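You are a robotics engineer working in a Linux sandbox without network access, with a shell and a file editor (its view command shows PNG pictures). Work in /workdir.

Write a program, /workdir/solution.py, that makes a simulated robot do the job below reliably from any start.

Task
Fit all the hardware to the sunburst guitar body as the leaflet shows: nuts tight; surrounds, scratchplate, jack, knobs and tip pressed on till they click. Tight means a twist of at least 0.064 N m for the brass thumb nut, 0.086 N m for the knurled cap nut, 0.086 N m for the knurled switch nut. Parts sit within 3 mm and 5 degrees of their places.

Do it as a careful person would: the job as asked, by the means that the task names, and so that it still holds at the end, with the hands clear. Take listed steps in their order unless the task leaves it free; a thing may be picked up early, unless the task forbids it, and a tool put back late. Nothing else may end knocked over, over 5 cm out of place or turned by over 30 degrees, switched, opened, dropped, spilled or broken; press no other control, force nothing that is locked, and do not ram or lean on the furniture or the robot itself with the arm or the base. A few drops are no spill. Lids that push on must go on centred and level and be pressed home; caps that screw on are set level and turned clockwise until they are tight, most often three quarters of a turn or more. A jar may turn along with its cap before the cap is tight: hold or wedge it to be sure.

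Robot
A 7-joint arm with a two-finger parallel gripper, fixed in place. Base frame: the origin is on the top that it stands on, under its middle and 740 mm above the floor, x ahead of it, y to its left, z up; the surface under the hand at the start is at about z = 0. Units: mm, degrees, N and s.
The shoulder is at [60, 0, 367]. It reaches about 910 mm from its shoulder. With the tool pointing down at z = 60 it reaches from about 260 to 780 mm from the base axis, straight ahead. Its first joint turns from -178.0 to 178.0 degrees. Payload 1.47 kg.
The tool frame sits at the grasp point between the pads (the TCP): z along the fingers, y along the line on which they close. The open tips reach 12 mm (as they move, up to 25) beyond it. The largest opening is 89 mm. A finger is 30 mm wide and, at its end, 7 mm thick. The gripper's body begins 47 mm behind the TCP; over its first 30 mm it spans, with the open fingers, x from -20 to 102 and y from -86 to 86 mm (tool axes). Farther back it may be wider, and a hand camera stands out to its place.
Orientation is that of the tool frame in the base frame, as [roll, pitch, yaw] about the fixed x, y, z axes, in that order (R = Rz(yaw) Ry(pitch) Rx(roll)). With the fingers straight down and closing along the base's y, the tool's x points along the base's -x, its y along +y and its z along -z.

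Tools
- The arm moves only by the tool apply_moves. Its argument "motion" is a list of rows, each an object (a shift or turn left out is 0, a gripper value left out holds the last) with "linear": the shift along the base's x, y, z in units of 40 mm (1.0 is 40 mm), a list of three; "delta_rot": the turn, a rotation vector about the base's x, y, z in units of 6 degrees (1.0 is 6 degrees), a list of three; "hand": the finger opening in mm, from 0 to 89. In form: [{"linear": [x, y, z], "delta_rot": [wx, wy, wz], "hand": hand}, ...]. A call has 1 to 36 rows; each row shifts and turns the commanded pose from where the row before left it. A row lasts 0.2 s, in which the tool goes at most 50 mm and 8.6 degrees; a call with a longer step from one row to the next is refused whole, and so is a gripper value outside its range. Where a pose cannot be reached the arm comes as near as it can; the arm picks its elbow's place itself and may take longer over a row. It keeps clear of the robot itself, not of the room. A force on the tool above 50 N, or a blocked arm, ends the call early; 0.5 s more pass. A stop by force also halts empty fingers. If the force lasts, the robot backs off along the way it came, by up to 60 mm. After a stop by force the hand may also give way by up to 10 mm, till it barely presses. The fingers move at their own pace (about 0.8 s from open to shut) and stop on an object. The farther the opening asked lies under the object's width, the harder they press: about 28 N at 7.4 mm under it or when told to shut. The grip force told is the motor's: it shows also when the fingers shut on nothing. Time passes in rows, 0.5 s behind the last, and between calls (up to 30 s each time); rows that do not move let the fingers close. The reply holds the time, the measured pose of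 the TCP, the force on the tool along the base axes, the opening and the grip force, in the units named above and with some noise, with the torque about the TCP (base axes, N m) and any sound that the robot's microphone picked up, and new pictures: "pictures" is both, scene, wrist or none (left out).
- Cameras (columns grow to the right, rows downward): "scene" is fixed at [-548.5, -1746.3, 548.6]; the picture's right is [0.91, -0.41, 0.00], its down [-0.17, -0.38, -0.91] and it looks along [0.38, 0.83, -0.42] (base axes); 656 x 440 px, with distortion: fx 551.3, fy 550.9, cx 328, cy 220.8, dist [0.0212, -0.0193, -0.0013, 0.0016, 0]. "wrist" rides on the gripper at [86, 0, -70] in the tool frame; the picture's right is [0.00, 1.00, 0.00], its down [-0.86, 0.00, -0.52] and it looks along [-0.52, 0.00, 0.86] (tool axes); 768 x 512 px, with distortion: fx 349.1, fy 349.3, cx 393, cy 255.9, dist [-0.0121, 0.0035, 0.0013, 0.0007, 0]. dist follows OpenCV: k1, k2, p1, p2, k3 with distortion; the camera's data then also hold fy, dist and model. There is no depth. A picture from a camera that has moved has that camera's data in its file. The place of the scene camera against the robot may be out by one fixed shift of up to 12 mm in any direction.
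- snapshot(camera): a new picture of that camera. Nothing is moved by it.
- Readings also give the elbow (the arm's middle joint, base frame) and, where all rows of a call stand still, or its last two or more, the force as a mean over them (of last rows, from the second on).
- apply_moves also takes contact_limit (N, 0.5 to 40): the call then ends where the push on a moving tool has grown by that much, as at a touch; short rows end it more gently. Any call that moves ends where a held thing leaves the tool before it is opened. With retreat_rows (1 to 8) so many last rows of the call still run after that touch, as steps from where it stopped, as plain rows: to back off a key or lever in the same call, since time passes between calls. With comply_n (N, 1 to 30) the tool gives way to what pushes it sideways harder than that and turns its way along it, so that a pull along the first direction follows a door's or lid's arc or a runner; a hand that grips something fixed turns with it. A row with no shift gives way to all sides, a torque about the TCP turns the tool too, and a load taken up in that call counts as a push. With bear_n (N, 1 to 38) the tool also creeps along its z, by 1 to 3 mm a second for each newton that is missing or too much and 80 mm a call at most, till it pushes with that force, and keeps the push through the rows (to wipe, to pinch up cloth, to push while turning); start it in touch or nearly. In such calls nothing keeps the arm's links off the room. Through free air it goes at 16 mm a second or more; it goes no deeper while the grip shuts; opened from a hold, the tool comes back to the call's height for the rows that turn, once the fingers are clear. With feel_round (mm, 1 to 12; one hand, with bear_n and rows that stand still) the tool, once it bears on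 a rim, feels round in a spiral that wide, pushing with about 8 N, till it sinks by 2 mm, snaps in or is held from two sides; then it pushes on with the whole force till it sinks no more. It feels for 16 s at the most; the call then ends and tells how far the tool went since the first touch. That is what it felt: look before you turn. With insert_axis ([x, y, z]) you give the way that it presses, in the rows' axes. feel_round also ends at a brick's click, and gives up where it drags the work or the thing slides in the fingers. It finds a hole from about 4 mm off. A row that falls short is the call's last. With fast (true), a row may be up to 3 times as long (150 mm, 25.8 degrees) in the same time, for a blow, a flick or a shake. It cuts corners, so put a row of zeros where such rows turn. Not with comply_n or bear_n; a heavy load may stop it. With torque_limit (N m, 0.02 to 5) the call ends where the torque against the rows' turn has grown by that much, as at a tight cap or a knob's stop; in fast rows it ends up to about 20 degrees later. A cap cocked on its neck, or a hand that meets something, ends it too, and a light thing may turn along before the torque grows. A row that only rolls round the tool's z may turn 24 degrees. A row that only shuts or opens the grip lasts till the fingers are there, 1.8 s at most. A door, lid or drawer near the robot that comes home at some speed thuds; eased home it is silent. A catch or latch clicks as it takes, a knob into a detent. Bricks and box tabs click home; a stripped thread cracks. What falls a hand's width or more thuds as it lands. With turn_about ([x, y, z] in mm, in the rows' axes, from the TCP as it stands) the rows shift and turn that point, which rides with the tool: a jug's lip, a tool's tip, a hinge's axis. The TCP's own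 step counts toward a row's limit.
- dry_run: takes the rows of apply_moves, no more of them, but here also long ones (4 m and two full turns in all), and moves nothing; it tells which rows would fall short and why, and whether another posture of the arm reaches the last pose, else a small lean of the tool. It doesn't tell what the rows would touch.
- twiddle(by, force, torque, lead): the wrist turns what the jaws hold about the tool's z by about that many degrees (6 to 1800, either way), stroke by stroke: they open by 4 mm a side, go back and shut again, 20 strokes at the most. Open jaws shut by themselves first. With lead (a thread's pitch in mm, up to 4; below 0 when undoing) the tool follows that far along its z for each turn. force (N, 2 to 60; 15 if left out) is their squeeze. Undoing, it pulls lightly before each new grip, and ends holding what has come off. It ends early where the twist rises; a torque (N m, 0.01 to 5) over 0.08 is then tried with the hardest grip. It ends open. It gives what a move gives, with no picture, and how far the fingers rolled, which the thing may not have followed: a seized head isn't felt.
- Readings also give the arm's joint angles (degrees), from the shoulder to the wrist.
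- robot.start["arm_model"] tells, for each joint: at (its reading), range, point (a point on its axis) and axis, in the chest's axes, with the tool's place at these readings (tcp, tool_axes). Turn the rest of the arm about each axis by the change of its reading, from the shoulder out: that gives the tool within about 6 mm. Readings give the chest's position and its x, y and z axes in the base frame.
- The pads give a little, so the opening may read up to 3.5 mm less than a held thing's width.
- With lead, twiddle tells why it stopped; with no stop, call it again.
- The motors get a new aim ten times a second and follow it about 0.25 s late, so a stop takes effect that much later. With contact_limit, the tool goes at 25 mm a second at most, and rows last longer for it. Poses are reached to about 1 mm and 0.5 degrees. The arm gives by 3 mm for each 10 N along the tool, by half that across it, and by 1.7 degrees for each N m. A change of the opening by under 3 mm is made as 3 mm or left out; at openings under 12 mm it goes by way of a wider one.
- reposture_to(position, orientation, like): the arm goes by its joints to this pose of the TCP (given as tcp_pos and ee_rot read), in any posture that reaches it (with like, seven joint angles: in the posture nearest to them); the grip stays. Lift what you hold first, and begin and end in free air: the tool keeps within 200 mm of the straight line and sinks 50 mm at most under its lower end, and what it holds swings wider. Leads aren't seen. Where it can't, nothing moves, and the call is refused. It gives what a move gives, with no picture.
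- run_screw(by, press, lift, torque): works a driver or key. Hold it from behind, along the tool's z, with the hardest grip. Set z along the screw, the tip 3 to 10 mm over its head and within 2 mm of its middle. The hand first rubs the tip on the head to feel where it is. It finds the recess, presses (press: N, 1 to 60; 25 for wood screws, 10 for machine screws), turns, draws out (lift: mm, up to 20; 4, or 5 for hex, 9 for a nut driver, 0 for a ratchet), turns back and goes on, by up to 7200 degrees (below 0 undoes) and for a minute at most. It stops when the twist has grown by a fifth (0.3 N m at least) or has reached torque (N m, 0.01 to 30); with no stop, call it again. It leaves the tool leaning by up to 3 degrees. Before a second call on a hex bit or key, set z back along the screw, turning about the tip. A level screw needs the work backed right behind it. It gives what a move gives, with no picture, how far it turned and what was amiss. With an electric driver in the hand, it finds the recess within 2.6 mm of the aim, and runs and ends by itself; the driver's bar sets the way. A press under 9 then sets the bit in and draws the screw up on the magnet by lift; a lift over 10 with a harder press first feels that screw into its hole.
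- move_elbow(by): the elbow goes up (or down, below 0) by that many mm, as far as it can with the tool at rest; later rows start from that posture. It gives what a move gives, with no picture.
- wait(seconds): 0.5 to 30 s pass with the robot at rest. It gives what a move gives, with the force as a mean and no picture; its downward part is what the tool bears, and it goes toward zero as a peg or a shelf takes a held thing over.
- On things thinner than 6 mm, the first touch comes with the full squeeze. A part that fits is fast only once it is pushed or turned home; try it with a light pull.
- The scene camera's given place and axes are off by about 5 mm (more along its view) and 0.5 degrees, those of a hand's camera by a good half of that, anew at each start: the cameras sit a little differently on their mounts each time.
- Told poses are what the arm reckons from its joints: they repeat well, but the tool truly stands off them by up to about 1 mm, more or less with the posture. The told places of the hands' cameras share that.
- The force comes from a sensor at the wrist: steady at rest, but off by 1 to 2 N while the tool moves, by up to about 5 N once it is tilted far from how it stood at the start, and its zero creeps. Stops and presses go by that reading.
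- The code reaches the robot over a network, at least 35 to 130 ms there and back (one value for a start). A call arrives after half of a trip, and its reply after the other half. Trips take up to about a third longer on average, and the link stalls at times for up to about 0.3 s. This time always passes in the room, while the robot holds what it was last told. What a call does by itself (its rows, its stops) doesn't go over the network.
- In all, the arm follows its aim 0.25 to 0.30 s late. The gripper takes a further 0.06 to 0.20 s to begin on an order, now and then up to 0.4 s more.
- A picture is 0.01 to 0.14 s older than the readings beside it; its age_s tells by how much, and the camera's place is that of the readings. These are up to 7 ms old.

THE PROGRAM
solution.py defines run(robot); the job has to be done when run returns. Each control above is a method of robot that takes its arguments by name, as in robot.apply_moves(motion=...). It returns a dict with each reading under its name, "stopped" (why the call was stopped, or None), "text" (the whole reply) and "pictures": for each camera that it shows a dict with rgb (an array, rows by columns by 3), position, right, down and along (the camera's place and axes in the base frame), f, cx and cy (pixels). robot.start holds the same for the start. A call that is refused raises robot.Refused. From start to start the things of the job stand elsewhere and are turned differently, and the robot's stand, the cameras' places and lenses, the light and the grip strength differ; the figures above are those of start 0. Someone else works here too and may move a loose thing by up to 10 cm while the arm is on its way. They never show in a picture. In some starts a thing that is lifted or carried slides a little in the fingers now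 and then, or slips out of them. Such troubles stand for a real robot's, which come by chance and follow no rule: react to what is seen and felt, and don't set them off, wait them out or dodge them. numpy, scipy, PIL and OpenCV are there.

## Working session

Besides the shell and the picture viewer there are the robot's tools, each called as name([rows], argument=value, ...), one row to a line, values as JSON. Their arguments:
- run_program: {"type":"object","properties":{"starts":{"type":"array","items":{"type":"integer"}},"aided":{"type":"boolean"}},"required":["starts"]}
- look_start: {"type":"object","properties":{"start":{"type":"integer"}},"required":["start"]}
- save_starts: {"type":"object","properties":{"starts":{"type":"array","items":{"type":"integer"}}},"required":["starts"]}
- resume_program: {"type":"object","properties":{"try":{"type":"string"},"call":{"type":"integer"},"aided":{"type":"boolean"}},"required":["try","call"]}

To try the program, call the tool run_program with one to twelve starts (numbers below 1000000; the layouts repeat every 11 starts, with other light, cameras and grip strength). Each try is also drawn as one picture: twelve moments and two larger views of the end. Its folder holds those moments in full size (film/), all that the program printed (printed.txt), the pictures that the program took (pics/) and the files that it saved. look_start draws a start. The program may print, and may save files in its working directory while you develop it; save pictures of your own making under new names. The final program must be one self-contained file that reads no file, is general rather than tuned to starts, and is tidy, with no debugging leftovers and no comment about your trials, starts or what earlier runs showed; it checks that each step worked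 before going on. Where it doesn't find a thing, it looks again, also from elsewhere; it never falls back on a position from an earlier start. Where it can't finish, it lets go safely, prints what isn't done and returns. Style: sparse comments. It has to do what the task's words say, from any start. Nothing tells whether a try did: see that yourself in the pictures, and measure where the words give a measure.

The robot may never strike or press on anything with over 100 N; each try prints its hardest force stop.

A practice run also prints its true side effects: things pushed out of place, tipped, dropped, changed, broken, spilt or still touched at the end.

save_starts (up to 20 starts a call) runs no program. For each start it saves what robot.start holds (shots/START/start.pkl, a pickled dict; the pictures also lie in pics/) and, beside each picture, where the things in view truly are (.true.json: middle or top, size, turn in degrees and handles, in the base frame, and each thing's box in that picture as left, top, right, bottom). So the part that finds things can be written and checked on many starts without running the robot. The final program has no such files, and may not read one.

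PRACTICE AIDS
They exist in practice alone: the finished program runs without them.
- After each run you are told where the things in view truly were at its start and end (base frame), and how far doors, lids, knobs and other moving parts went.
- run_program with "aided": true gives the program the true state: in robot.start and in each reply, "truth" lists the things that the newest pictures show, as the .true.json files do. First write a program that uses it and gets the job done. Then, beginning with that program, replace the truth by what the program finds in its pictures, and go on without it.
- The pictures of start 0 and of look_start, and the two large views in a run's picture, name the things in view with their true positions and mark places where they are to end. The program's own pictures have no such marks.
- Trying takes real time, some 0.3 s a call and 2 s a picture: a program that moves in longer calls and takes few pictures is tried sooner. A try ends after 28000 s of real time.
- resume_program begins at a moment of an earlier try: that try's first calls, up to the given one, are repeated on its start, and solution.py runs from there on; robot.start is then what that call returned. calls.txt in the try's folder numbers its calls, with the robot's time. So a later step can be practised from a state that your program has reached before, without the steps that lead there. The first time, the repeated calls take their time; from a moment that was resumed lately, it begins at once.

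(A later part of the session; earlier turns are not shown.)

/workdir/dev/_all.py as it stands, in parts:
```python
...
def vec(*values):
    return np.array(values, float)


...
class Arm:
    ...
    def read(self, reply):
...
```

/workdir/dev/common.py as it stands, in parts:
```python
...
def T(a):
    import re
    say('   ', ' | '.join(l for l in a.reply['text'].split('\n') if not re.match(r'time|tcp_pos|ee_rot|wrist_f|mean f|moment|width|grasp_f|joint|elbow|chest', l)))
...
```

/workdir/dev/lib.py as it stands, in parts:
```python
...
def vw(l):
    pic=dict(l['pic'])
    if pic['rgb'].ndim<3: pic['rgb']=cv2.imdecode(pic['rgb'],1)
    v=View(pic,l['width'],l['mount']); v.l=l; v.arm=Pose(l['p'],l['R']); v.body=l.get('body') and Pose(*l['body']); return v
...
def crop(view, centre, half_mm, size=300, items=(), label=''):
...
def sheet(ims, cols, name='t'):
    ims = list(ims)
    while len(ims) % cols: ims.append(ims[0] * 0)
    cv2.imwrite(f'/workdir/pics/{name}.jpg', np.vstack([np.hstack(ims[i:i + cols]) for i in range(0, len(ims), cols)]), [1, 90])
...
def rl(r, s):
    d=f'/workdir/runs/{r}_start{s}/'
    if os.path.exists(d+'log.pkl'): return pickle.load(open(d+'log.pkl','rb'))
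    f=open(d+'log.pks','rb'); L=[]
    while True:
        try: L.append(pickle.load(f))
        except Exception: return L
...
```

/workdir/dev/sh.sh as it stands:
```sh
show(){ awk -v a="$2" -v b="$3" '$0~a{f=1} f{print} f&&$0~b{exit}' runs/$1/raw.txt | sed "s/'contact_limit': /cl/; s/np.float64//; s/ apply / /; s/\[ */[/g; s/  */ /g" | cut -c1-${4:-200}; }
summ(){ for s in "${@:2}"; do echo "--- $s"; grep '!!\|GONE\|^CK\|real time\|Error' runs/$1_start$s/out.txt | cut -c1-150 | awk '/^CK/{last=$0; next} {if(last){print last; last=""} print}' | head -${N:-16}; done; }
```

```bash
cd /workdir; . dev/sh.sh; for s in 75 82 76 77 79 81; do echo "-- $s"; show 038_start$s '## CK n=19 ' 'bear_n.: 13' 330 | grep -v 'repos\|dry_run\|pictures\|^##' | sed 's/\[[-0-9 ]*\]$//' | tail -4 | cut -d' ' -f3- ; done; cat > /tmp/v1.py <<'E'
exec(open('/workdir/dev/lib.py').read())
ims=[]
L=rl('038',82)
for k in (318,319,320,327): 
    v=vw(L[k]); T=[t for t in L[k]['truth'] if 'tip' in t['name']]
    ims.append(crop(v,vec(*T[0]['centre'])-Z*10*(k==327),20,300,label=f'v{k}'))
for k in (329,330,331,333):
    v=vw(L[k]); ims.append(crop(v,v.body([148,78,20]),22,300,label=f'v{k}'))
sheet(ims,4)
E
python3 /tmp/v1.py
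```

```text
-- 75
9 [-0.2 -0. -16.9] {cl4.0} -> [148. 77.5 52.8] [-180. 0.3 64.4] F [-1.8 -1.3 1.2] Mz 0.0 w 11.6 stopped in row 5: CONTACT 
3 {'bear_n': 8, 'feel_round': 4, 'insert_axis': [0, 0, -1]} -> [148.6 76.7 48.9] [-179.5 -1.1 65.3] F [-2. -0.6 1.2] Mz -0.02 w 11.6 the tool went since the first touch: [0.1, -1.1, -2.2] ; stopped in row 3: it sank and bears again, or is held from two sides 
1 0.0 -> [148.6 76.7 48.9] [-179.4 -1.1 65.2] F [-2. -1.1 1. ] Mz -0.01 w 11.6 
24 {'bear_n': 13} -> [148.3 77.6 46.9] [-179.3 -0.8 65.1] F [-3.7 -4.5 12.4] Mz 0.02 w 11.6 
-- 82
9 [0.3 0.1 -16. ] {cl4.0} -> [147.7 78.6 53.5] [-179.8 0.2 46.4] F [-0.8 -1.3 2.1] Mz 0.01 w 12.0 stopped in row 7: CONTACT 
3 {'bear_n': 8, 'feel_round': 4, 'insert_axis': [0, 0, -1]} -> [147.2 77.3 49.8] [179.3 -1. 45.7] F [-0.2 -1.9 1.2] Mz 0.02 w 12.0 the tool went since the first touch: [-1.5, -0.7, -2.6] ; stopped in row 3: it sank and bears again, or is held from two sides 
1 0.0 -> [147.2 77.3 49.8] [179.3 -1. 45.6] F [-1.2 -2. 1. ] Mz 0.02 w 12.0 
24 {'bear_n': 13} -> [147.5 78.1 48.2] [179.1 -1.1 45.7] F [-4.8 -4.4 11.5] Mz 0.02 w 12.0 
-- 76
9 [-0.4 -0.1 -16.2] {cl4.0} -> [148.1 78.4 49.7] [-179.9 0.2 60.2] F [1.1 0.5 -2.7] Mz -0.01 w 11.9 stopped in row 7: CONTACT 
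3 {'bear_n': 8, 'feel_round': 4, 'insert_axis': [0, 0, -1]} -> [147.7 78.2 46.8] [179.6 -0.8 59.8] F [1.2 0.1 -0.4] Mz 0.0 w 11.9 the tool went since the first touch: [-0.3, 0.1, -1.0] ; stopped in row 3: it sank and bears again, or is held from two sides 
1 0.0 -> [147.7 78.2 46.8] [179.5 -0.8 59.8] F [1.4 -0.1 -0.7] Mz -0.01 w 11.9 
24 {'bear_n': 13} -> [147.7 79.1 41.9] [179.5 -0.7 59.9] F [-1.4 -4.3 11.3] Mz 0.04 w 11.9 heard: snap 
-- 77
9 [-0.1 -0.1 -17. ] {cl4.0} -> [147.6 78.6 51.5] [179.8 0.1 2.3] F [0.3 0. 1. ] Mz 0.01 w 12.0 stopped in row 6: CONTACT 
3 {'bear_n': 8, 'feel_round': 4, 'insert_axis': [0, 0, -1]} -> [148. 78.3 48.1] [-179.5 -0.2 2.6] F [0.9 0.3 0.3] Mz 0.02 w 12.0 the tool went since the first touch: [-0.1, -0.3, -1.7] ; stopped in row 3: it sank and bears again, or is held from two sides 
1 0.0 -> [148. 78.3 48.1] [-179.4 -0.2 2.6] F [0.9 -0.2 0.2] Mz 0.02 w 12.0 
24 {'bear_n': 13} -> [148.1 78.8 44.1] [-179.3 -0.3 2.5] F [-3.9 0.8 11.7] Mz 0.03 w 11.6 
-- 79
9 [0.7 -0.1 -16.5] {cl4.0} -> [148.2 78.2 53. ] [-179.7 0.2 14.9] F [-0.6 -1. -0.8] Mz 0.02 w 12.0 stopped in row 5: CONTACT 
3 {'bear_n': 8, 'feel_round': 4, 'insert_axis': [0, 0, -1]} -> [147.7 77.9 47.3] [179.6 -0.6 14.2] F [-1. -1.3 -0.3] Mz 0.03 w 11.6 the tool went since the first touch: [-0.4, 0.4, -2.0] ; stopped in row 3: it sank and bears again, or is held from two sides 
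1 0.0 -> [147.7 77.9 47.3] [179.5 -0.6 14.2] F [-1.4 -1.1 -0.6] Mz 0.03 w 11.6 
24 {'bear_n': 13} -> [147.7 79.5 40.1] [179.5 -0.9 14.5] F [-3.2 -3. 11.2] Mz 0.07 w 11.6 heard: snap 
-- 81
9 [-0.5 -0.1 -16.6] {cl4.0} -> [147.4 76.6 56.6] [-179.7 0.2 60.9] F [-0.1 0.1 1.2] Mz 0.0 w 11.5 stopped in row 4: CONTACT 
3 {'bear_n': 8, 'feel_round': 4, 'insert_axis': [0, 0, -1]} -> [146.9 77.5 50.6] [179.6 -0.3 60.3] F [1.1 -0.2 1.1] Mz 0.0 w 11.5 the tool went since the first touch: [0.1, 0.8, -6.1] ; stopped in row 3: it sank and bears again, or is held from two sides 
1 0.0 -> [146.9 77.5 50.6] [179.6 -0.2 60.4] F [0.4 -0.1 1.3] Mz 0.01 w 11.5 
24 {'bear_n': 13} -> [147. 78.2 45.4] [179.5 -0.3 60.6] F [-2.4 -1.9 12.5] Mz 0.04 w 11.5 heard: snap 
```

View /workdir/pics/t.jpg

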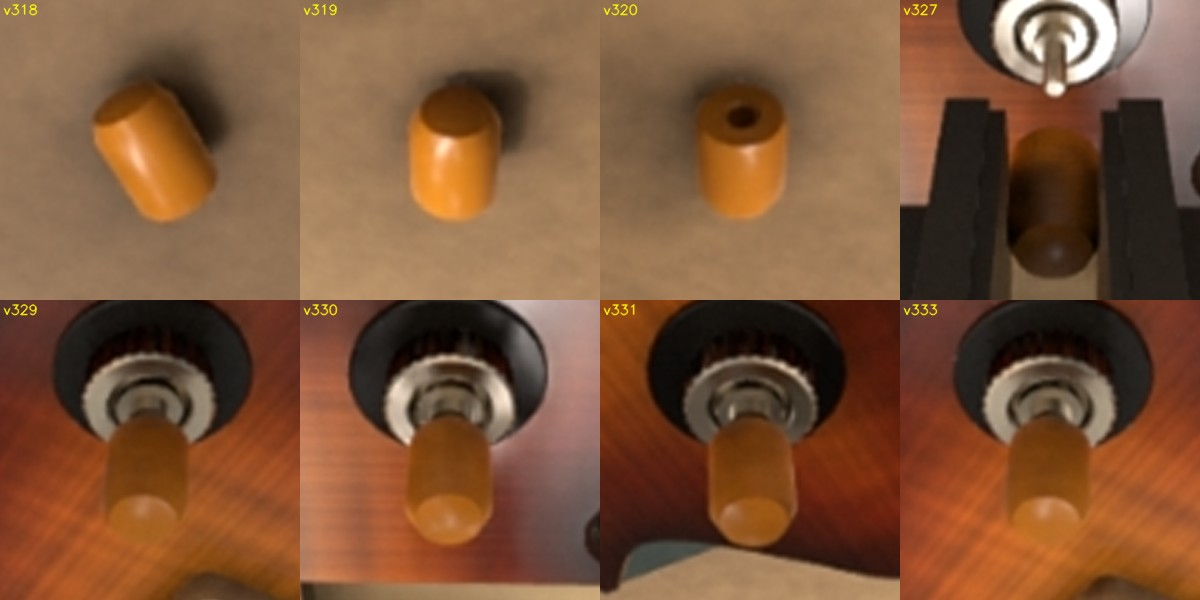

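```bash
cd /workdir; . dev/sh.sh; sed -n '/^CK n=12 /,/does not lie/p' runs/038_start80/out.txt | cut -c1-150 | head -26; echo; sed -n '/^CK n=2 /,/^CK n=4 /p' runs/038_start82/out.txt | cut -c1-170; python3 - <<'E'
exec(open('/workdir/dev/lib.py').read())
L=rl('038',82); last=None
for k,l in enumerate(L):
    for t in l['truth'] or []:
        if 'bridge' in t['name']:
            c=np.array(t['centre'])
            if last is None or abs(c[2]-last[2])>2: print(k,l['tag'],round(l['time']),l['n'],c,t.get('tilt')); last=c
E
```

```text
CK n=12 t=2089.3 call=819 real=2248 cpu=104
== scratchplate
  inspect v145 scratchplate  [437.6 140.9   6.3] t0 s0.69 [true-est [ 0.6 -0.1  0.7] t0]
  take scratchplate lean 0>0 roll -20 bite 5.5 w40.2 miss [-0.3  0.  -0.6]
  !! insert t2118 v146: the part has left the fingers
  spot_guitar [-172.    -7.9   45. ] 1.1
  add_missing scratchplate[421. 181.   6.]m3.5
  look_about v152 [420.2 113.4   0. ] missing []
== scratchplate
  inspect v157 scratchplate ROLL0 [420.9 181.2   6.4] t0 s0.61 [true-est [ 1.  -0.2  0.6] t180]
  take scratchplate lean 40>40 roll -41 bite 6.2 w5.2 miss [-0.5  0.   0.8]
  lay [ 469.  -331.     7.6] t0
  inspect v163 scratchplate ROLL0 [ 470.  -328.1    6.4] t0 s0.61 [true-est [0.1 0.1 0.6] t180]
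  !! take t2256 v164: the fingers missed the scratchplate
  spot_guitar [-172.1   -7.8   45. ] 1.1
== scratchplate
  inspect v171 scratchplate ROLL0 [ 470.3 -328.3    6.4] t0 s0.62 [true-est [ 0.4 -0.5  0.6] t180]
  take scratchplate lean 0>0 roll 81 bite 7.0 w4.9 miss [-0.1  0.  -0.4]
  lay [ 470.1 -329.8    7.6] t0
  inspect v177 scratchplate ROLL0 [ 469.8 -328.6    6.4] t0 s0.62 [true-est [ 0.2 -0.8  0.6] t180]
  take scratchplate lean 0>0 roll 81 bite 7.0 w4.9 miss [-0.3  0.   0.5]
  lay [ 470.4 -329.4    7.2] t0
  inspect v183 scratchplate ROLL0 [ 470.9 -328.5    6.4] t0 s0.58 [true-est [-0.2 -0.2  0.6] t180]
  take scratchplate lean 0>0 roll 82 bite 7.0 w4.9 miss [0.4 0.  0. ]
  lay [ 469.8 -330.3    7.6] t0
  inspect v189 scratchplate ROLL0 [ 469.7 -329.6    6.4] t0 s0.63 [true-est [0.3 0.1 0.6] t180]

CK n=2 t=670.6 call=207 real=810 cpu=51
== tailpiece
  inspect v50 tailpiece  [298.3 263.1   6.5] t0 s0.60 [true-est [-0.  -0.9  0.5] t0]
  !! leave t702 v51: the part has left the fingers
  spot_guitar [ 0.2 -0.2 45. ] 0.1
  add_missing tailpiece[299. 262.   7.]m2.6
  look_about v57 [298.6 262.9   0. ] missing []
== tailpiece
  inspect v60 tailpiece  [298.8 262.9   6.5] t0 s0.62 [true-est [ 0.2 -1.4  0.5] t0]
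  take tailpiece lean 0>0 roll -116 bite 10.0 w17.9 miss [0.6 0.  0.1]
  aim v62 held [ 0.8 -0.2 26.9] t0.3 s0.74 [true-est [-0.4 -0.4 -0.4] t0] body [0.2 0. ] 0.14 s0.67
  aim v63 held [ 1.8  0.1 28. ] t0.1 s0.61 [true-est [-0.2 -1.4 -1.1] t0] body [ 0.4 -0.1] 0.16 s0.64
  insert off [-0.7  0.9  1.6] F[-0.2 -0.2  0.9] clicks 0
  gap v67 -0.2 [true-est [-1.  -0.5  0.5] t0]
CK n=3 t=801.4 call=288 real=912 cpu=61
== bridge
  inspect v70 bridge  [251.1 -87.9   5.2] t0 s0.79 [true-est [ 0.3 -0.6  1.8] t0]
  take bridge lean 0>0 roll 32 bite 8.5 w12.7 miss [-0.6  0.   0.3]
  aim v72 held [-0.5 -0.  26.6] t0.1 s0.73 [true-est [-0.4 -0.   1.1] t0] body [-0.2 -0. ] 0.07 s0.59
  aim v73 held [-0.2 -0.  26.4] t0.1 s0.75 [true-est [-0.2 -0.2  1.4] t0] body [-0.4 -0.2] 0.09 s0.50
  insert off [0.5 0.1 0.3] F[0.1 0.3 0.6] clicks 0
  gap v74 0.8 [true-est [ 0.2 -0.6  1.8] t0]
CK n=4 t=858.7 call=322 real=957 cpu=63
0  6 0 [269.  80.   7.] 0
72 aim 847 3 [122. 351. 115.] 0
73 aim 850 3 [122. 352.  92.] 0
74 gap 859 3 [122. 351.  61.] 0
225 gap 2896 16 [126. 357.  76.] 0
355 spot_guitar 4042 19 [142. 341.  52.] 180
```

```bash
cd /workdir; . dev/sh.sh; sed -n '/^CK n=1 /,/^CK n=2 /p' runs/038_start84/out.txt | grep -v 'aim\|spot_g\|look_about\|^==' | cut -c1-130; sed -n '/^CK n=5 /,/^CK n=6 /p' runs/038_start74/out.txt | cut -c1-130 | head -8;  sed -n '/^CK n=1 /,/^CK n=2 /p' runs/038_start77/out.txt | cut -c1-130 | head -8; grep -B4 -A3 'barred' runs/038_start76/out.txt runs/038_start82/out.txt | cut -d/ -f2- | cut -c1-140
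```

```text
CK n=1 t=413.0 call=137 real=569 cpu=48
  inspect v44 thumb nut  [ 403.9 -124.    12.9] t0 s0.75 [true-est [ 0.1 -0.1  0.1] t0]
  take thumb nut lean 0>0 roll -48 bite 4.8 w20.0 miss [-0.1  0.   0.7]
  !! insert t457 v45: the part has left the fingers
  add_missing thumb nut[-22. -28.  48.]m1.9
  inspect v54 thumb nut  [-22.4 -27.7  47.9] t0 s0.67 [true-est [ 0.5 -0.8  0.1] t180]
  take thumb nut lean 0>0 roll 67 bite 4.8 w19.1 miss [ 0.4  0.  -0.2]
  insert off [ 0.4  0.5 -0.9] F[-0.9 -1.3  6.2] clicks 0
  screw False off [ 0.5 -0.3 -1.1]
  lay [-270.2  -90.2    4. ] t180
  !! reject t893 v57: the thumb nut does not take the thread
  inspect v62 thumb nut  [-270.4  -89.3    2.9] t180 s0.75 [true-est [ 0.4 -0.9  0.1] t180]
  take thumb nut lean 70>-34 roll -99 bite 4.4 w19.6 miss [-0.   0.   0.5]
  !! lay t945 v63: the part has left the fingers
  add_missing thumb nut[-251. -115.   10.]m0.9
  inspect v74 thumb nut  [-251.  -114.9    9.7] t90 s0.48 [true-est [ 0.  -0.3  0.3] t90]
  take thumb nut lean -5>70 roll 173 bite 5.0 w20.0 miss [-0.1  0.  -0.8]
  lay [-310.  -110.2    5.4] t15
  inspect v78 thumb nut  [-310.5 -109.9    2.9] t0 s0.71 [true-est [ 0.5 -1.2  0.1] t180]
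  take thumb nut lean 0>0 roll 4 bite 4.8 w19.1 miss [ 0.9  0.  -0.3]
  insert off [ 0.5 -0.5  4.1] F[-0.3 -0.5 -0.9] clicks 0
  screw False off [ 1.2  0.5 -1.2]
  !! lay t1429 v81: the part has left the fingers
  add_missing thumb nut[-147.  -45.   48.]m1.9
  inspect v90 thumb nut  [-147.   -44.8   47.9] t0 s0.67 [true-est [ 0.1 -0.6  0.1] t180]
  take thumb nut lean 0>0 roll 6 bite 4.8 w20.0 miss [0.5 0.  0.3]
  insert off [0.3 0.3 3.6] F[-0.6 -0.6 -0.4] clicks 0
  screw False off [ 0.2 -1.3 -1.3]
  lay [-270.2  -90.1    3.9] t179
  !! reject t1856 v93: the thumb nut does not take the thread
  inspect v98 thumb nut  [-269.2  -89.3    2.9] t180 s0.77 
  take thumb nut lean 70>-34 roll -99 bite 4.4 w19.6 miss [-0.5  0.   0.4]
  lay [-270.5  -90.2   19.6] t76
  inspect v104 thumb nut  [-267.4  -89.4    9.7] t89 s0.57 [true-est [ 0.4 -0.7  0.3] t90]
  take thumb nut lean -9>70 roll -98 bite 5.2 w20.0 miss [ 0.1  0.  -0.2]
  lay [-309.7 -109.8    5.7] t10
  inspect v108 thumb nut  [-310.2 -109.6    2.9] t0 s0.74 [true-est [ 0.2 -0.5  0.1] t0]
  take thumb nut lean 0>0 roll 4 bite 4.8 w19.6 miss [-0.   0.  -0.2]
  insert off [0.1 0.2 4.4] F[-0.7 -0.3 -0.2] clicks 0
  screw True off [ 1.  -0.4  0.1]
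  gap v112 0.1 [true-est [ 0.9 -0.9  0.1] t0]
CK n=2 t=2235.4 call=650 real=2150 cpu=136
CK n=5 t=1145.4 call=387 real=1274 cpu=63
== cap nut
  inspect v79 cap nut  [406.8 -72.2  19.4] t28 s0.58 [true-est [-0.1 -0.4 -0.4] t28]
  !! take t1177 v80: the fingers missed the cap nut
  spot_guitar [ 0.3 -0.1 45. ] 0.1
== cap nut
  inspect v85 cap nut GONE
  look_about v89 [406.8 -72.1  19.4] missing []
CK n=1 t=416.4 call=142 real=567 cpu=43
== thumb nut
  inspect v45 thumb nut  [356.8 -52.4  12.9] t0 s0.75 [true-est [-0.5  0.9  0.1] t0]
  !! take t444 v46: the fingers missed the thumb nut
  spot_guitar [ 0.2 -0.  45. ] 0.0
== thumb nut
  inspect v51 thumb nut  [337.9 -27.8  12.9] t0 s0.68 [true-est [-0.6  0.4  0.1] t0]
  take thumb nut lean 0>0 roll -63 bite 4.0 w19.6 miss [-0.6  0.  -0.4]
038_start76/out.txt-  untwist [ 60.7  -1.6 -22.9 171.9  25.7  15.5  32.8]
038_start76/out.txt-  untwist [  66.8   -2.   -28.9  172.9   47.2   13.8 -138.8]
038_start76/out.txt-  inspect v174 gold knob  [230.2 -22.3  12.8] t85 s0.56 [true-est [-0.6 -0.5 -0.8] t87]
038_start76/out.txt-  untwist [  3.9   3.   23.6 166.6  39.7  24.8  24.4]
038_start76/out.txt:  !! take t2607 v174: the way is barred
038_start76/out.txt-  spot_guitar [ 1.4 -4.2 45. ] 0.3
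038_start76/out.txt-== gold knob
038_start76/out.txt-  untwist [ 66.4  -1.8 -29.2 172.   24.3  15.7  33.6]
--
038_start82/out.txt-  look_about v244 [368.7 -29.3   0. ] missing []
038_start82/out.txt-== black knob
038_start82/out.txt-  inspect v249 black knob  [ 312.4 -164.4   12.3] t89 s0.57 [true-est [-0.2 -0.5 -0.3] t90]
038_start82/out.txt-  untwist [  8.6 -26.3 -37.8 170.5  55.9  29.5 -99.9]
038_start82/out.txt:  !! take t3118 v249: the way is barred
038_start82/out.txt-  spot_guitar [-0.3  0.1 45. ] 0.9
038_start82/out.txt-== black knob
038_start82/out.txt-  inspect v256 black knob  [ 312.2 -164.5   12.4] t89 s0.58 [true-est [-0.1 -0.4 -0.4] t90]
038_start82/out.txt-  untwist [  -2.7  -24.5  -38.5  169.7   48.4   36.5 -103.4]
038_start82/out.txt:  !! take t3186 v256: the way is barred
038_start82/out.txt-  spot_guitar [-0.1  0.1 45. ] 0.9
038_start82/out.txt-== black knob
038_start82/out.txt-  inspect v263 black knob  [ 312.4 -164.5   12.3] t89 s0.56 [true-est [-0.2 -0.4 -0.3] t90]
```

```bash
cd /workdir; . dev/sh.sh; show 038_start82 '## CK n=16 ' '## CK n=17 ' 190 | grep -v 'dry_run' | sed -n '/take gold/,$p' | sed 's/\[[-0-9 ]*\]$//' | tail -22 | cut -c1-180; cat > /tmp/v1.py <<'E'
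exec(open('/workdir/dev/lib.py').read())
ims=[]
L=rl('038',82)
for k in (223,224,225,230,232,233):
    v=vw(L[k]); ims.append(crop(v,v.body([-50,-35,10]),85,400,label=f'v{k} t{L[k]["time"]:.0f} {L[k]["tag"]}'))
sheet(ims,3)
E
python3 /tmp/v1.py
```

```text
1209 t2869 repos 0 -> [-38.3 -88.2 87.2] [-180. 0.2 91. ] F [0.1 -0.9 0.2] Mz 0.02 w 24.7 
1210 t2870 1 {'pictures': 'wrist'} -> [-38.2 -87.7 87.2] [-179.9 0.2 90.9] F [-0.1 -0.8 0. ] Mz 0.02 w 24.7 
## aim v223 held [-1. 0.9 29.2] t0.2 s0.49 [true-est [-1.1 -0.7 0.5] t0] body [-0.2 0.5] 1.14 s0.46
1211 t2872 6 [-0.8 0.8 -26.7] {cl8} -> [-38.9 -88.1 60.4] [-179.9 -0.2 91.4] F [-0.2 -0.8 -0.1] Mz 0.01 w 24.7 
1212 t2873 1 {'pictures': 'wrist'} -> [-38.7 -88.3 60.2] [-179.9 -0.2 91.4] F [-0.3 -0.9 0.1] Mz 0.01 w 24.7 
## aim v224 held [-0.7 0.3 29.1] t0.2 s0.56 [true-est [-0.5 0.5 0.5] t0] body [-0.6 0.2] 1.14 s0.41
1213 t2874 3 [-0. 0.5 -10.8] {cl6} -> [-39.2 -87.1 49.7] [-179.9 -0.3 91.4] F [-0.1 -0.6 -0.1] Mz 0.02 w 24.7 
1214 t2877 10 [-0. -0.8 -18.8] {cl4.0} -> [-38.3 -87.7 33.5] [179.6 0.3 90.8] F [-0.5 -0.8 0.6] Mz 0.02 w 24.7 stopped in row 10: CONTACT 
## insert off [0.3 -0. 1.1] F[-0.5 -0.8 0.6] clicks 5
1215 t2878 1 33.6 -> [-38.3 -87.7 33.5] [179.6 0.3 90.8] F [-0.4 -0.8 0.4] Mz 0.02 w 33.5 
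1216 t2881 11 [0. 0. 53.7] {cl8} -> [-38.4 -88. 87.2] [179.6 0.2 90.9] F [-0.2 -0.4 -0.3] Mz 0.01 w 33.5 
1217 t2882 1 0.0 -> [-38.4 -87.8 87.2] [179.6 0.2 90.8] F [-0.2 -0.3 -0.3] Mz 0.02 w 0.0 
1218 t2883 repos 0 -> [-38.2 -88.5 97.1] [-179.9 -0.2 76.4] F [-0.3 -0.5 0.1] Mz 0.01 w 0.0 
1219 t2886 10 [0.5 0.2 -45.5] {cl6.0} -> [-38.1 -88.4 51.6] [-179.9 0. 75.9] F [-0.3 -0.6 0. ] Mz 0.01 w 0.0 
1220 t2888 7 [0.4 0.2 -12. ] {cl4.0} -> [-37.8 -87.7 44.2] [-179.9 -0.1 75.9] F [0. -0.6 1.1] Mz 0.01 w 0.0 stopped in row 7: CONTACT 
1221 t2890 16 [0. 0. -12.4] {cl(14.9)} -> [-37.9 -87.6 44.2] [-179.9 -0.1 75.9] F [0. -0.9 2.4] Mz 0.01 w 0.0 stopped in row 8: CONTACT 
1222 t2893 21 [0. 0. -16.8] {cl(24.6)} -> [-38. -87.7 43.1] [-179.9 0. 75.9] F [-0.1 -1.2 3.1] Mz 0.02 w 0.0 heard: snap ; stopped in row 13: CONTACT 
1223 t2896 11 [0. 0. 54.5] {cl8} -> [-37.4 -88. 98. ] [180. 0.3 76.4] F [-0.2 -0.6 -0.3] Mz 0.0 w 0.0 
## press clicks 6 stages [(4, 19.9, 5), (15, 19.9, 5), (25, 18.8, 6)]
1224 t2896 1 {'pictures': 'wrist'} -> [-37.5 -87.9 97.9] [180. 0.3 76.4] F [-0.1 -0.6 -0.3] Mz 0.01 w 0.0 
## gap v225 -0.1 [true-est [-0.6 0.2 0.2] t0]
## CK n=17 t=2896.4 call=1224 real=3337 cpu=171
```

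View /workdir/pics/t.jpg

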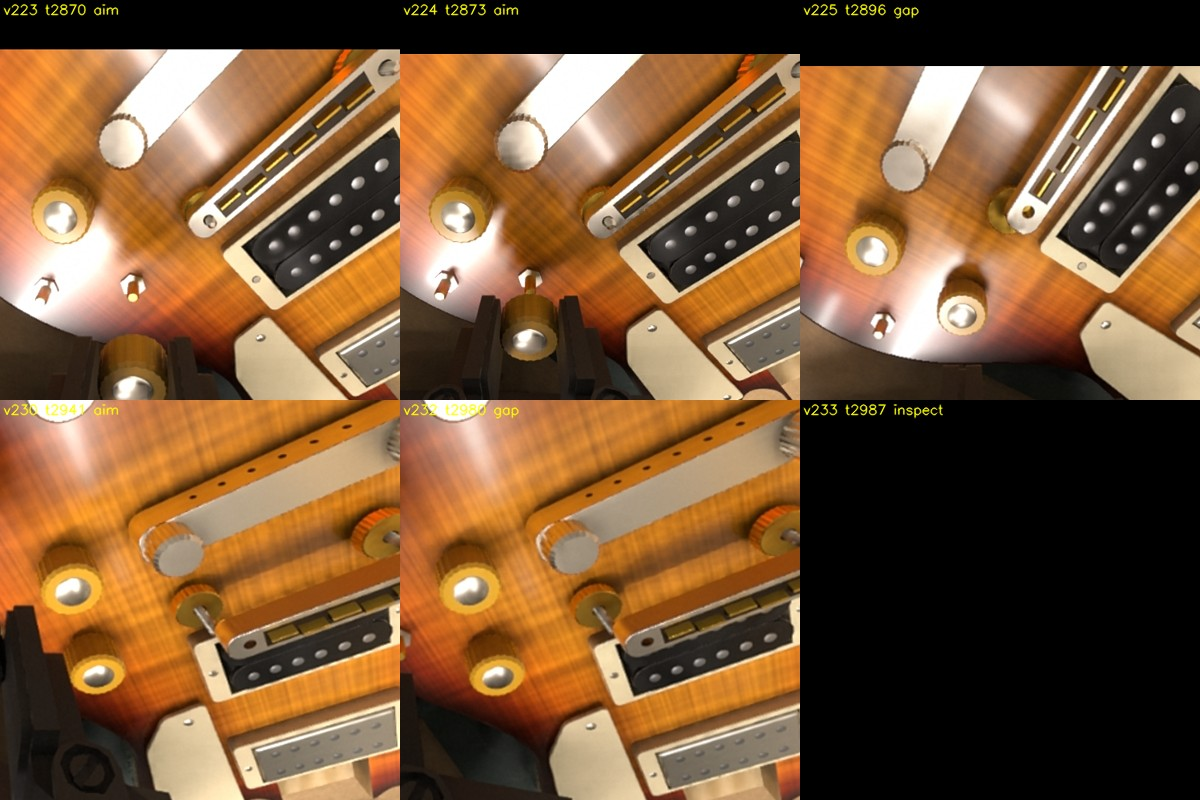

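```bash
cd /workdir; . dev/sh.sh; show 038_start80 'inspect v163' 'missed the scr' 190 | grep -v 'dry_run' | cut -c1-180; show 038_start80 't37[0-9][0-9] ' 't3795' 190 | grep -v 'dry_run' | grep -B7 'missed' | cut -c1-180; grep 'passed its limit' runs/038_start80/raw.txt | cut -c1-200; cat /tmp/t9.py; grep -n -A22 'class Rolled' src/a_geom.py
```

```text
## inspect v163 scratchplate ROLL0 [470. -328.1 6.4] t0 s0.61 [true-est [0.1 0.1 0.6] t180]
901 t2244 1 13.0 -> [657.3 -338. 28.2] [-180. 18.8 -60.6] F [-0.4 0.2 1.1] Mz 0.0 w 13.3 [-59 21 -1 138 1 40 0]
902 t2246 repos 0 -> [635.7 -281.9 42.8] [-179.9 30.2 29.8] F [1.6 -0.5 1.8] Mz -0.08 w 13.3 [-31 14 -7 149 -45 39 -27]
903 t2247 1 {'pictures': 'wrist'} -> [636. -281.9 42.9] [-179.9 30.2 29.6] F [1.6 -0.5 1.9] Mz -0.08 w 13.3 [-31 14 -7 149 -45 39 -27]
904 t2249 10 [-0.7 -0.8 -46.2] {cl6.0} -> [636.3 -283.6 -3.6] [179.9 29.7 29.6] F [1.7 -0.5 1.8] Mz -0.08 w 13.3 [-31 24 -9 147 -51 32 -20]
905 t2251 5 [0.2 0.6 -8.7] {cl4.0} -> [636.1 -283.6 -11.5] [-179.9 30.2 29.6] F [1.6 -0.4 2. ] Mz -0.08 w 13.3 [-30 26 -9 146 -51 31 -19]
906 t2252 1 0.0 -> [636.2 -283.6 -11.6] [-179.9 30.2 29.6] F [1.7 -0.4 2. ] Mz -0.07 w 8.8 [-30 26 -9 146 -51 31 -19]
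907 t2253 1 13.0 -> [636.2 -283.6 -11.6] [-179.9 30.2 29.6] F [1.7 -0.4 1.9] Mz -0.08 w 13.3 [-30 26 -9 146 -51 31 -19]
908 t2256 11 [0. 0. 54.3] {cl8} -> [636. -283.1 42.4] [180. 30.2 29.6] F [1.7 -0.1 1.5] Mz -0.06 w 13.3 [-31 14 -7 149 -45 38 -27]
## !! take t2256 v164: the fingers missed the scratchplate
1652 t3781 repos 0 -> [636.4 -284.4 39.8] [-179.9 -0.2 29.4] F [0.7 0.5 1.3] Mz 0.0 w 12.9 [-53 7 1 161 0 12 -82]
1653 t3782 1 {'pictures': 'wrist'} -> [636.7 -284.6 39.8] [-179.9 -0.2 29.3] F [0.6 0.5 1.4] Mz -0.01 w 12.9 [-53 7 1 161 0 12 -82]
1654 t3784 10 [-0.5 -0.7 -46.2] {cl6.0} -> [637.7 -285.3 -6.1] [179.7 0. 29.8] F [0.9 1. 1.7] Mz 0.01 w 12.9 [-52 20 0 159 -1 1 -81]
1655 t3786 5 [-0.7 0.6 -9.3] {cl4.0} -> [637. -285.3 -16.2] [-179.7 0.3 29.2] F [0.8 0.2 1.4] Mz -0.01 w 12.9 [-52 22 -1 158 -1 0 -81]
1656 t3787 1 0.0 -> [636.8 -284.7 -16.2] [-179.7 0.2 29.3] F [0.9 0.7 1.6] Mz 0.0 w 8.8 [-52 22 0 158 -1 0 -81]
1657 t3789 1 13.0 -> [636.8 -284.7 -16.3] [-179.7 0.2 29.3] F [0.5 0.4 1.5] Mz 0.0 w 12.2 [-52 22 0 158 -1 0 -81]
1658 t3792 12 [0. 0. 55.9] {cl8} -> [636.5 -285.7 40.4] [-179.7 0.2 29.3] F [0.7 0.4 1.1] Mz 0.0 w 12.2 [-52 7 0 161 -1 13 -81]
## !! take t3792 v352: the fingers missed the scratchplate
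--
1680 t3843 repos 0 -> [636.1 -284.1 42.3] [-179.9 -30.2 29.5] F [0. 1.9 1.1] Mz -0.13 w 13.3 [-79 11 14 154 59 32 -150]
1681 t3844 1 {'pictures': 'wrist'} -> [636.2 -284.1 42.3] [-179.8 -30.2 29.5] F [0. 1.9 1.3] Mz -0.13 w 13.3 [-78 11 14 154 59 32 -150]
1682 t3847 10 [-0.1 -0.8 -45.6] {cl6.0} -> [636.8 -284.2 -3.7] [179.7 -30.1 29.7] F [0. 2. 1.3] Mz -0.13 w 13.3 [-79 23 15 150 68 26 -161]
1683 t3848 5 [-0.4 -0.3 -8.6] {cl4.0} -> [636.9 -285.4 -12.1] [-180. -29.6 29.6] F [-0.1 2. 1.4] Mz -0.13 w 13.3 [-79 25 15 149 69 25 -162]
1684 t3850 1 0.0 -> [636.9 -285.4 -12.2] [-180. -29.6 29.6] F [0. 2. 1.4] Mz -0.14 w 8.8 [-79 25 15 149 69 25 -162]
1685 t3851 1 13.0 -> [636.9 -285.4 -12.2] [-180. -29.6 29.6] F [-0.2 2. 1.5] Mz -0.14 w 13.3 [-79 25 15 149 69 25 -162]
1686 t3855 11 [0. 0. 54.9] {cl8} -> [637.6 -285.8 43.5] [-180. -29.6 29.6] F [-0.1 1.7 1.2] Mz -0.13 w 13.3 [-77 11 13 154 59 32 -150]
## !! take t3855 v360: the fingers missed the scratchplate
--
1710 t3909 repos 0 -> [633.7 -295.9 38.9] [-179.8 -60.2 29. ] F [-1.1 3.1 1.5] Mz -0.42 w 12.9 [-99 30 12 141 55 60 -167]
1711 t3910 1 {'pictures': 'wrist'} -> [634. -295.9 39.3] [-179.8 -60. 29. ] F [-0.9 3.2 1.5] Mz -0.43 w 12.9 [-99 30 12 141 55 60 -167]
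1712 t3913 10 [-0.8 0.1 -45.9] {cl6.0} -> [632.7 -295.8 -6.3] [179.5 -59.9 30.1] F [-1.3 3.6 1.9] Mz -0.48 w 12.9 [-98 40 12 137 56 56 -171]
1713 t3914 5 [0.1 -0.8 -9.3] {cl4.0} -> [633.9 -297.3 -16.4] [-179.6 -60.1 28.8] F [-1.7 3. 2.1] Mz -0.45 w 12.9 [-98 42 12 135 56 55 -172]
1714 t3916 1 0.0 -> [633.3 -296.8 -16.1] [-179.6 -60.1 28.8] F [-1.2 3. 1.7] Mz -0.42 w 8.8 [-98 42 12 136 56 55 -172]
1715 t3917 1 13.0 -> [633.3 -296.8 -16.1] [-179.6 -60.1 28.8] F [-1.1 3.1 2.1] Mz -0.41 w 12.9 [-98 42 12 136 56 55 -172]
1716 t3920 12 [0. 0. 55.5] {cl8} -> [633.6 -297.1 39.5] [-179.6 -60.1 28.8] F [-1.1 3.3 1.3] Mz -0.46 w 12.9 [-99 30 12 141 55 60 -167]
## !! take t3920 v368: the fingers missed the scratchplate
--
1774 t4052 repos 0 -> [650.9 -265.8 42.5] [-180. 30. 33.1] F [1.1 -0.4 1.9] Mz -0.06 w 13.6 [-30 15 -5 147 -45 39 -28]
1775 t4053 1 {'pictures': 'wrist'} -> [650.5 -266.1 42.3] [-180. 30. 32.9] F [0.8 -0.3 1.9] Mz -0.05 w 13.6 [-30 15 -5 147 -45 39 -28]
1776 t4056 10 [0.3 -0.9 -45.6] {cl6.0} -> [651.7 -267.1 -3. ] [-180. 30. 32.9] F [0.8 -0.2 2. ] Mz -0.04 w 13.6 [-29 25 -7 144 -50 33 -22]
1777 t4057 5 [0.1 0.6 -9.3] {cl4.0} -> [652. -266. -12.6] [-180. 30. 32.9] F [0.6 -0.2 2.4] Mz -0.04 w 13.6 [-29 27 -8 143 -51 32 -20]
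1778 t4063 1 0.0 -> [651.7 -266.1 -12.6] [-180. 30. 32.9] F [0.7 -0.3 2.1] Mz -0.04 w 8.8 [-29 27 -8 143 -51 32 -20]
1779 t4064 1 13.0 -> [651.7 -266.1 -12.7] [-180. 30. 32.9] F [0.8 -0.3 2. ] Mz -0.05 w 13.3 [-29 27 -8 143 -51 32 -20]
1780 t4067 12 [0. 0. 55.4] {cl8} -> [651. -266.2 42.5] [-180. 29.9 32.9] F [1.1 -0.4 1.6] Mz -0.07 w 13.3 [-30 15 -6 147 -44 39 -28]
## !! take t4067 v387: the fingers missed the scratchplate
1537 t3550 apply 6 [  0.   -0.4 -11.9]  {'contact_limit': 3} -> [ 636.2 -286.1  -14.4] [180.   -0.1  29.4] F [0.4 1.3 4.5] Mz 0.01 w 4.9  stopped in row 6: the force on the tool passed its limit at 50
1607 t3689 apply 1  0.0  -> [ 636.8 -285.1  -14.6] [-179.9    0.    29. ] F [1.2 1.4 6.7] Mz -0.02 w 4.9  stopped in row 1: the force on the tool passed its limit at 50 N (the readings are from after 
exec(open('/workdir/dev/lib.py').read())
j=ck_bench('036',57,0); K=KINDS['scratchplate']; F=K.toppled[0]
j.loose=[p for p in j.loose if p.kind.name in('gold knob','black knob')]; j.fallen=[K]; j.sought=K
print(F.band.line[0],F.band.sides,F.topple,F.shape.low,F.shape.high)
for yaw in range(0,360,45):
    q=Part(F,j.frame@flat(409,140,0,yaw))
    for g in itertools.islice(grips(q,j.cloud(q.centre,330,q),False),2):
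        tool=g.on(q); print(yaw,np.round(facing(tool.R)),g.lean,round(g.bite,1),round(g.cost,1),'corner',tool(box_corners(finger_boxes(4)))[:,2].min().round(1),bool(j.way_down(tool,g.opening,j.cloud(q.centre,330,q),detours=True)),bool(j.way_to_spot(q,Part(F,g.tool.inv()),g.lean)))
print([(round(c,1),l) for c,t,b,l in holds(q,F.band.sides[0],-30,-30,False)][:5])
238:class Rolled:
239-    """A shape turned over onto another face, with the origin amid that face."""
240-    MARCH = Shape.MARCH
241-
242-    def __init__(self, shape, R):
243-        self.shape, self.spacing, self.radius = shape, shape.spacing, shape.radius
244-        self.pose = Pose(-R @ shape.centre * [1, 1, 0] - Z * (shape.points @ R[2]).min(), R)
245-        self.points, self.skin, self.bulk, self.flesh = map(self.pose, (shape.points, shape.skin, shape.bulk, shape.flesh))
246-        self.low, self.high, self.centre = self.points.min(0), self.points.max(0), self.pose(shape.centre)
247-
248-    def holds(self, points):
249-        return self.shape.holds(self.pose.local(points))
250-
251-    def covers(self, points):
252-        return self.shape.covers(self.pose.local(points))
253-
254-    def edges(self, eye):
255-        points, tangents = self.shape.edges(self.pose.local(eye))
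256-        return self.pose(points), tangents @ self.pose.R.T
257-
258-
259-class Group:
260-    """Shapes with their poses, to be fitted as one; what lies below their common floor is hidden."""
```

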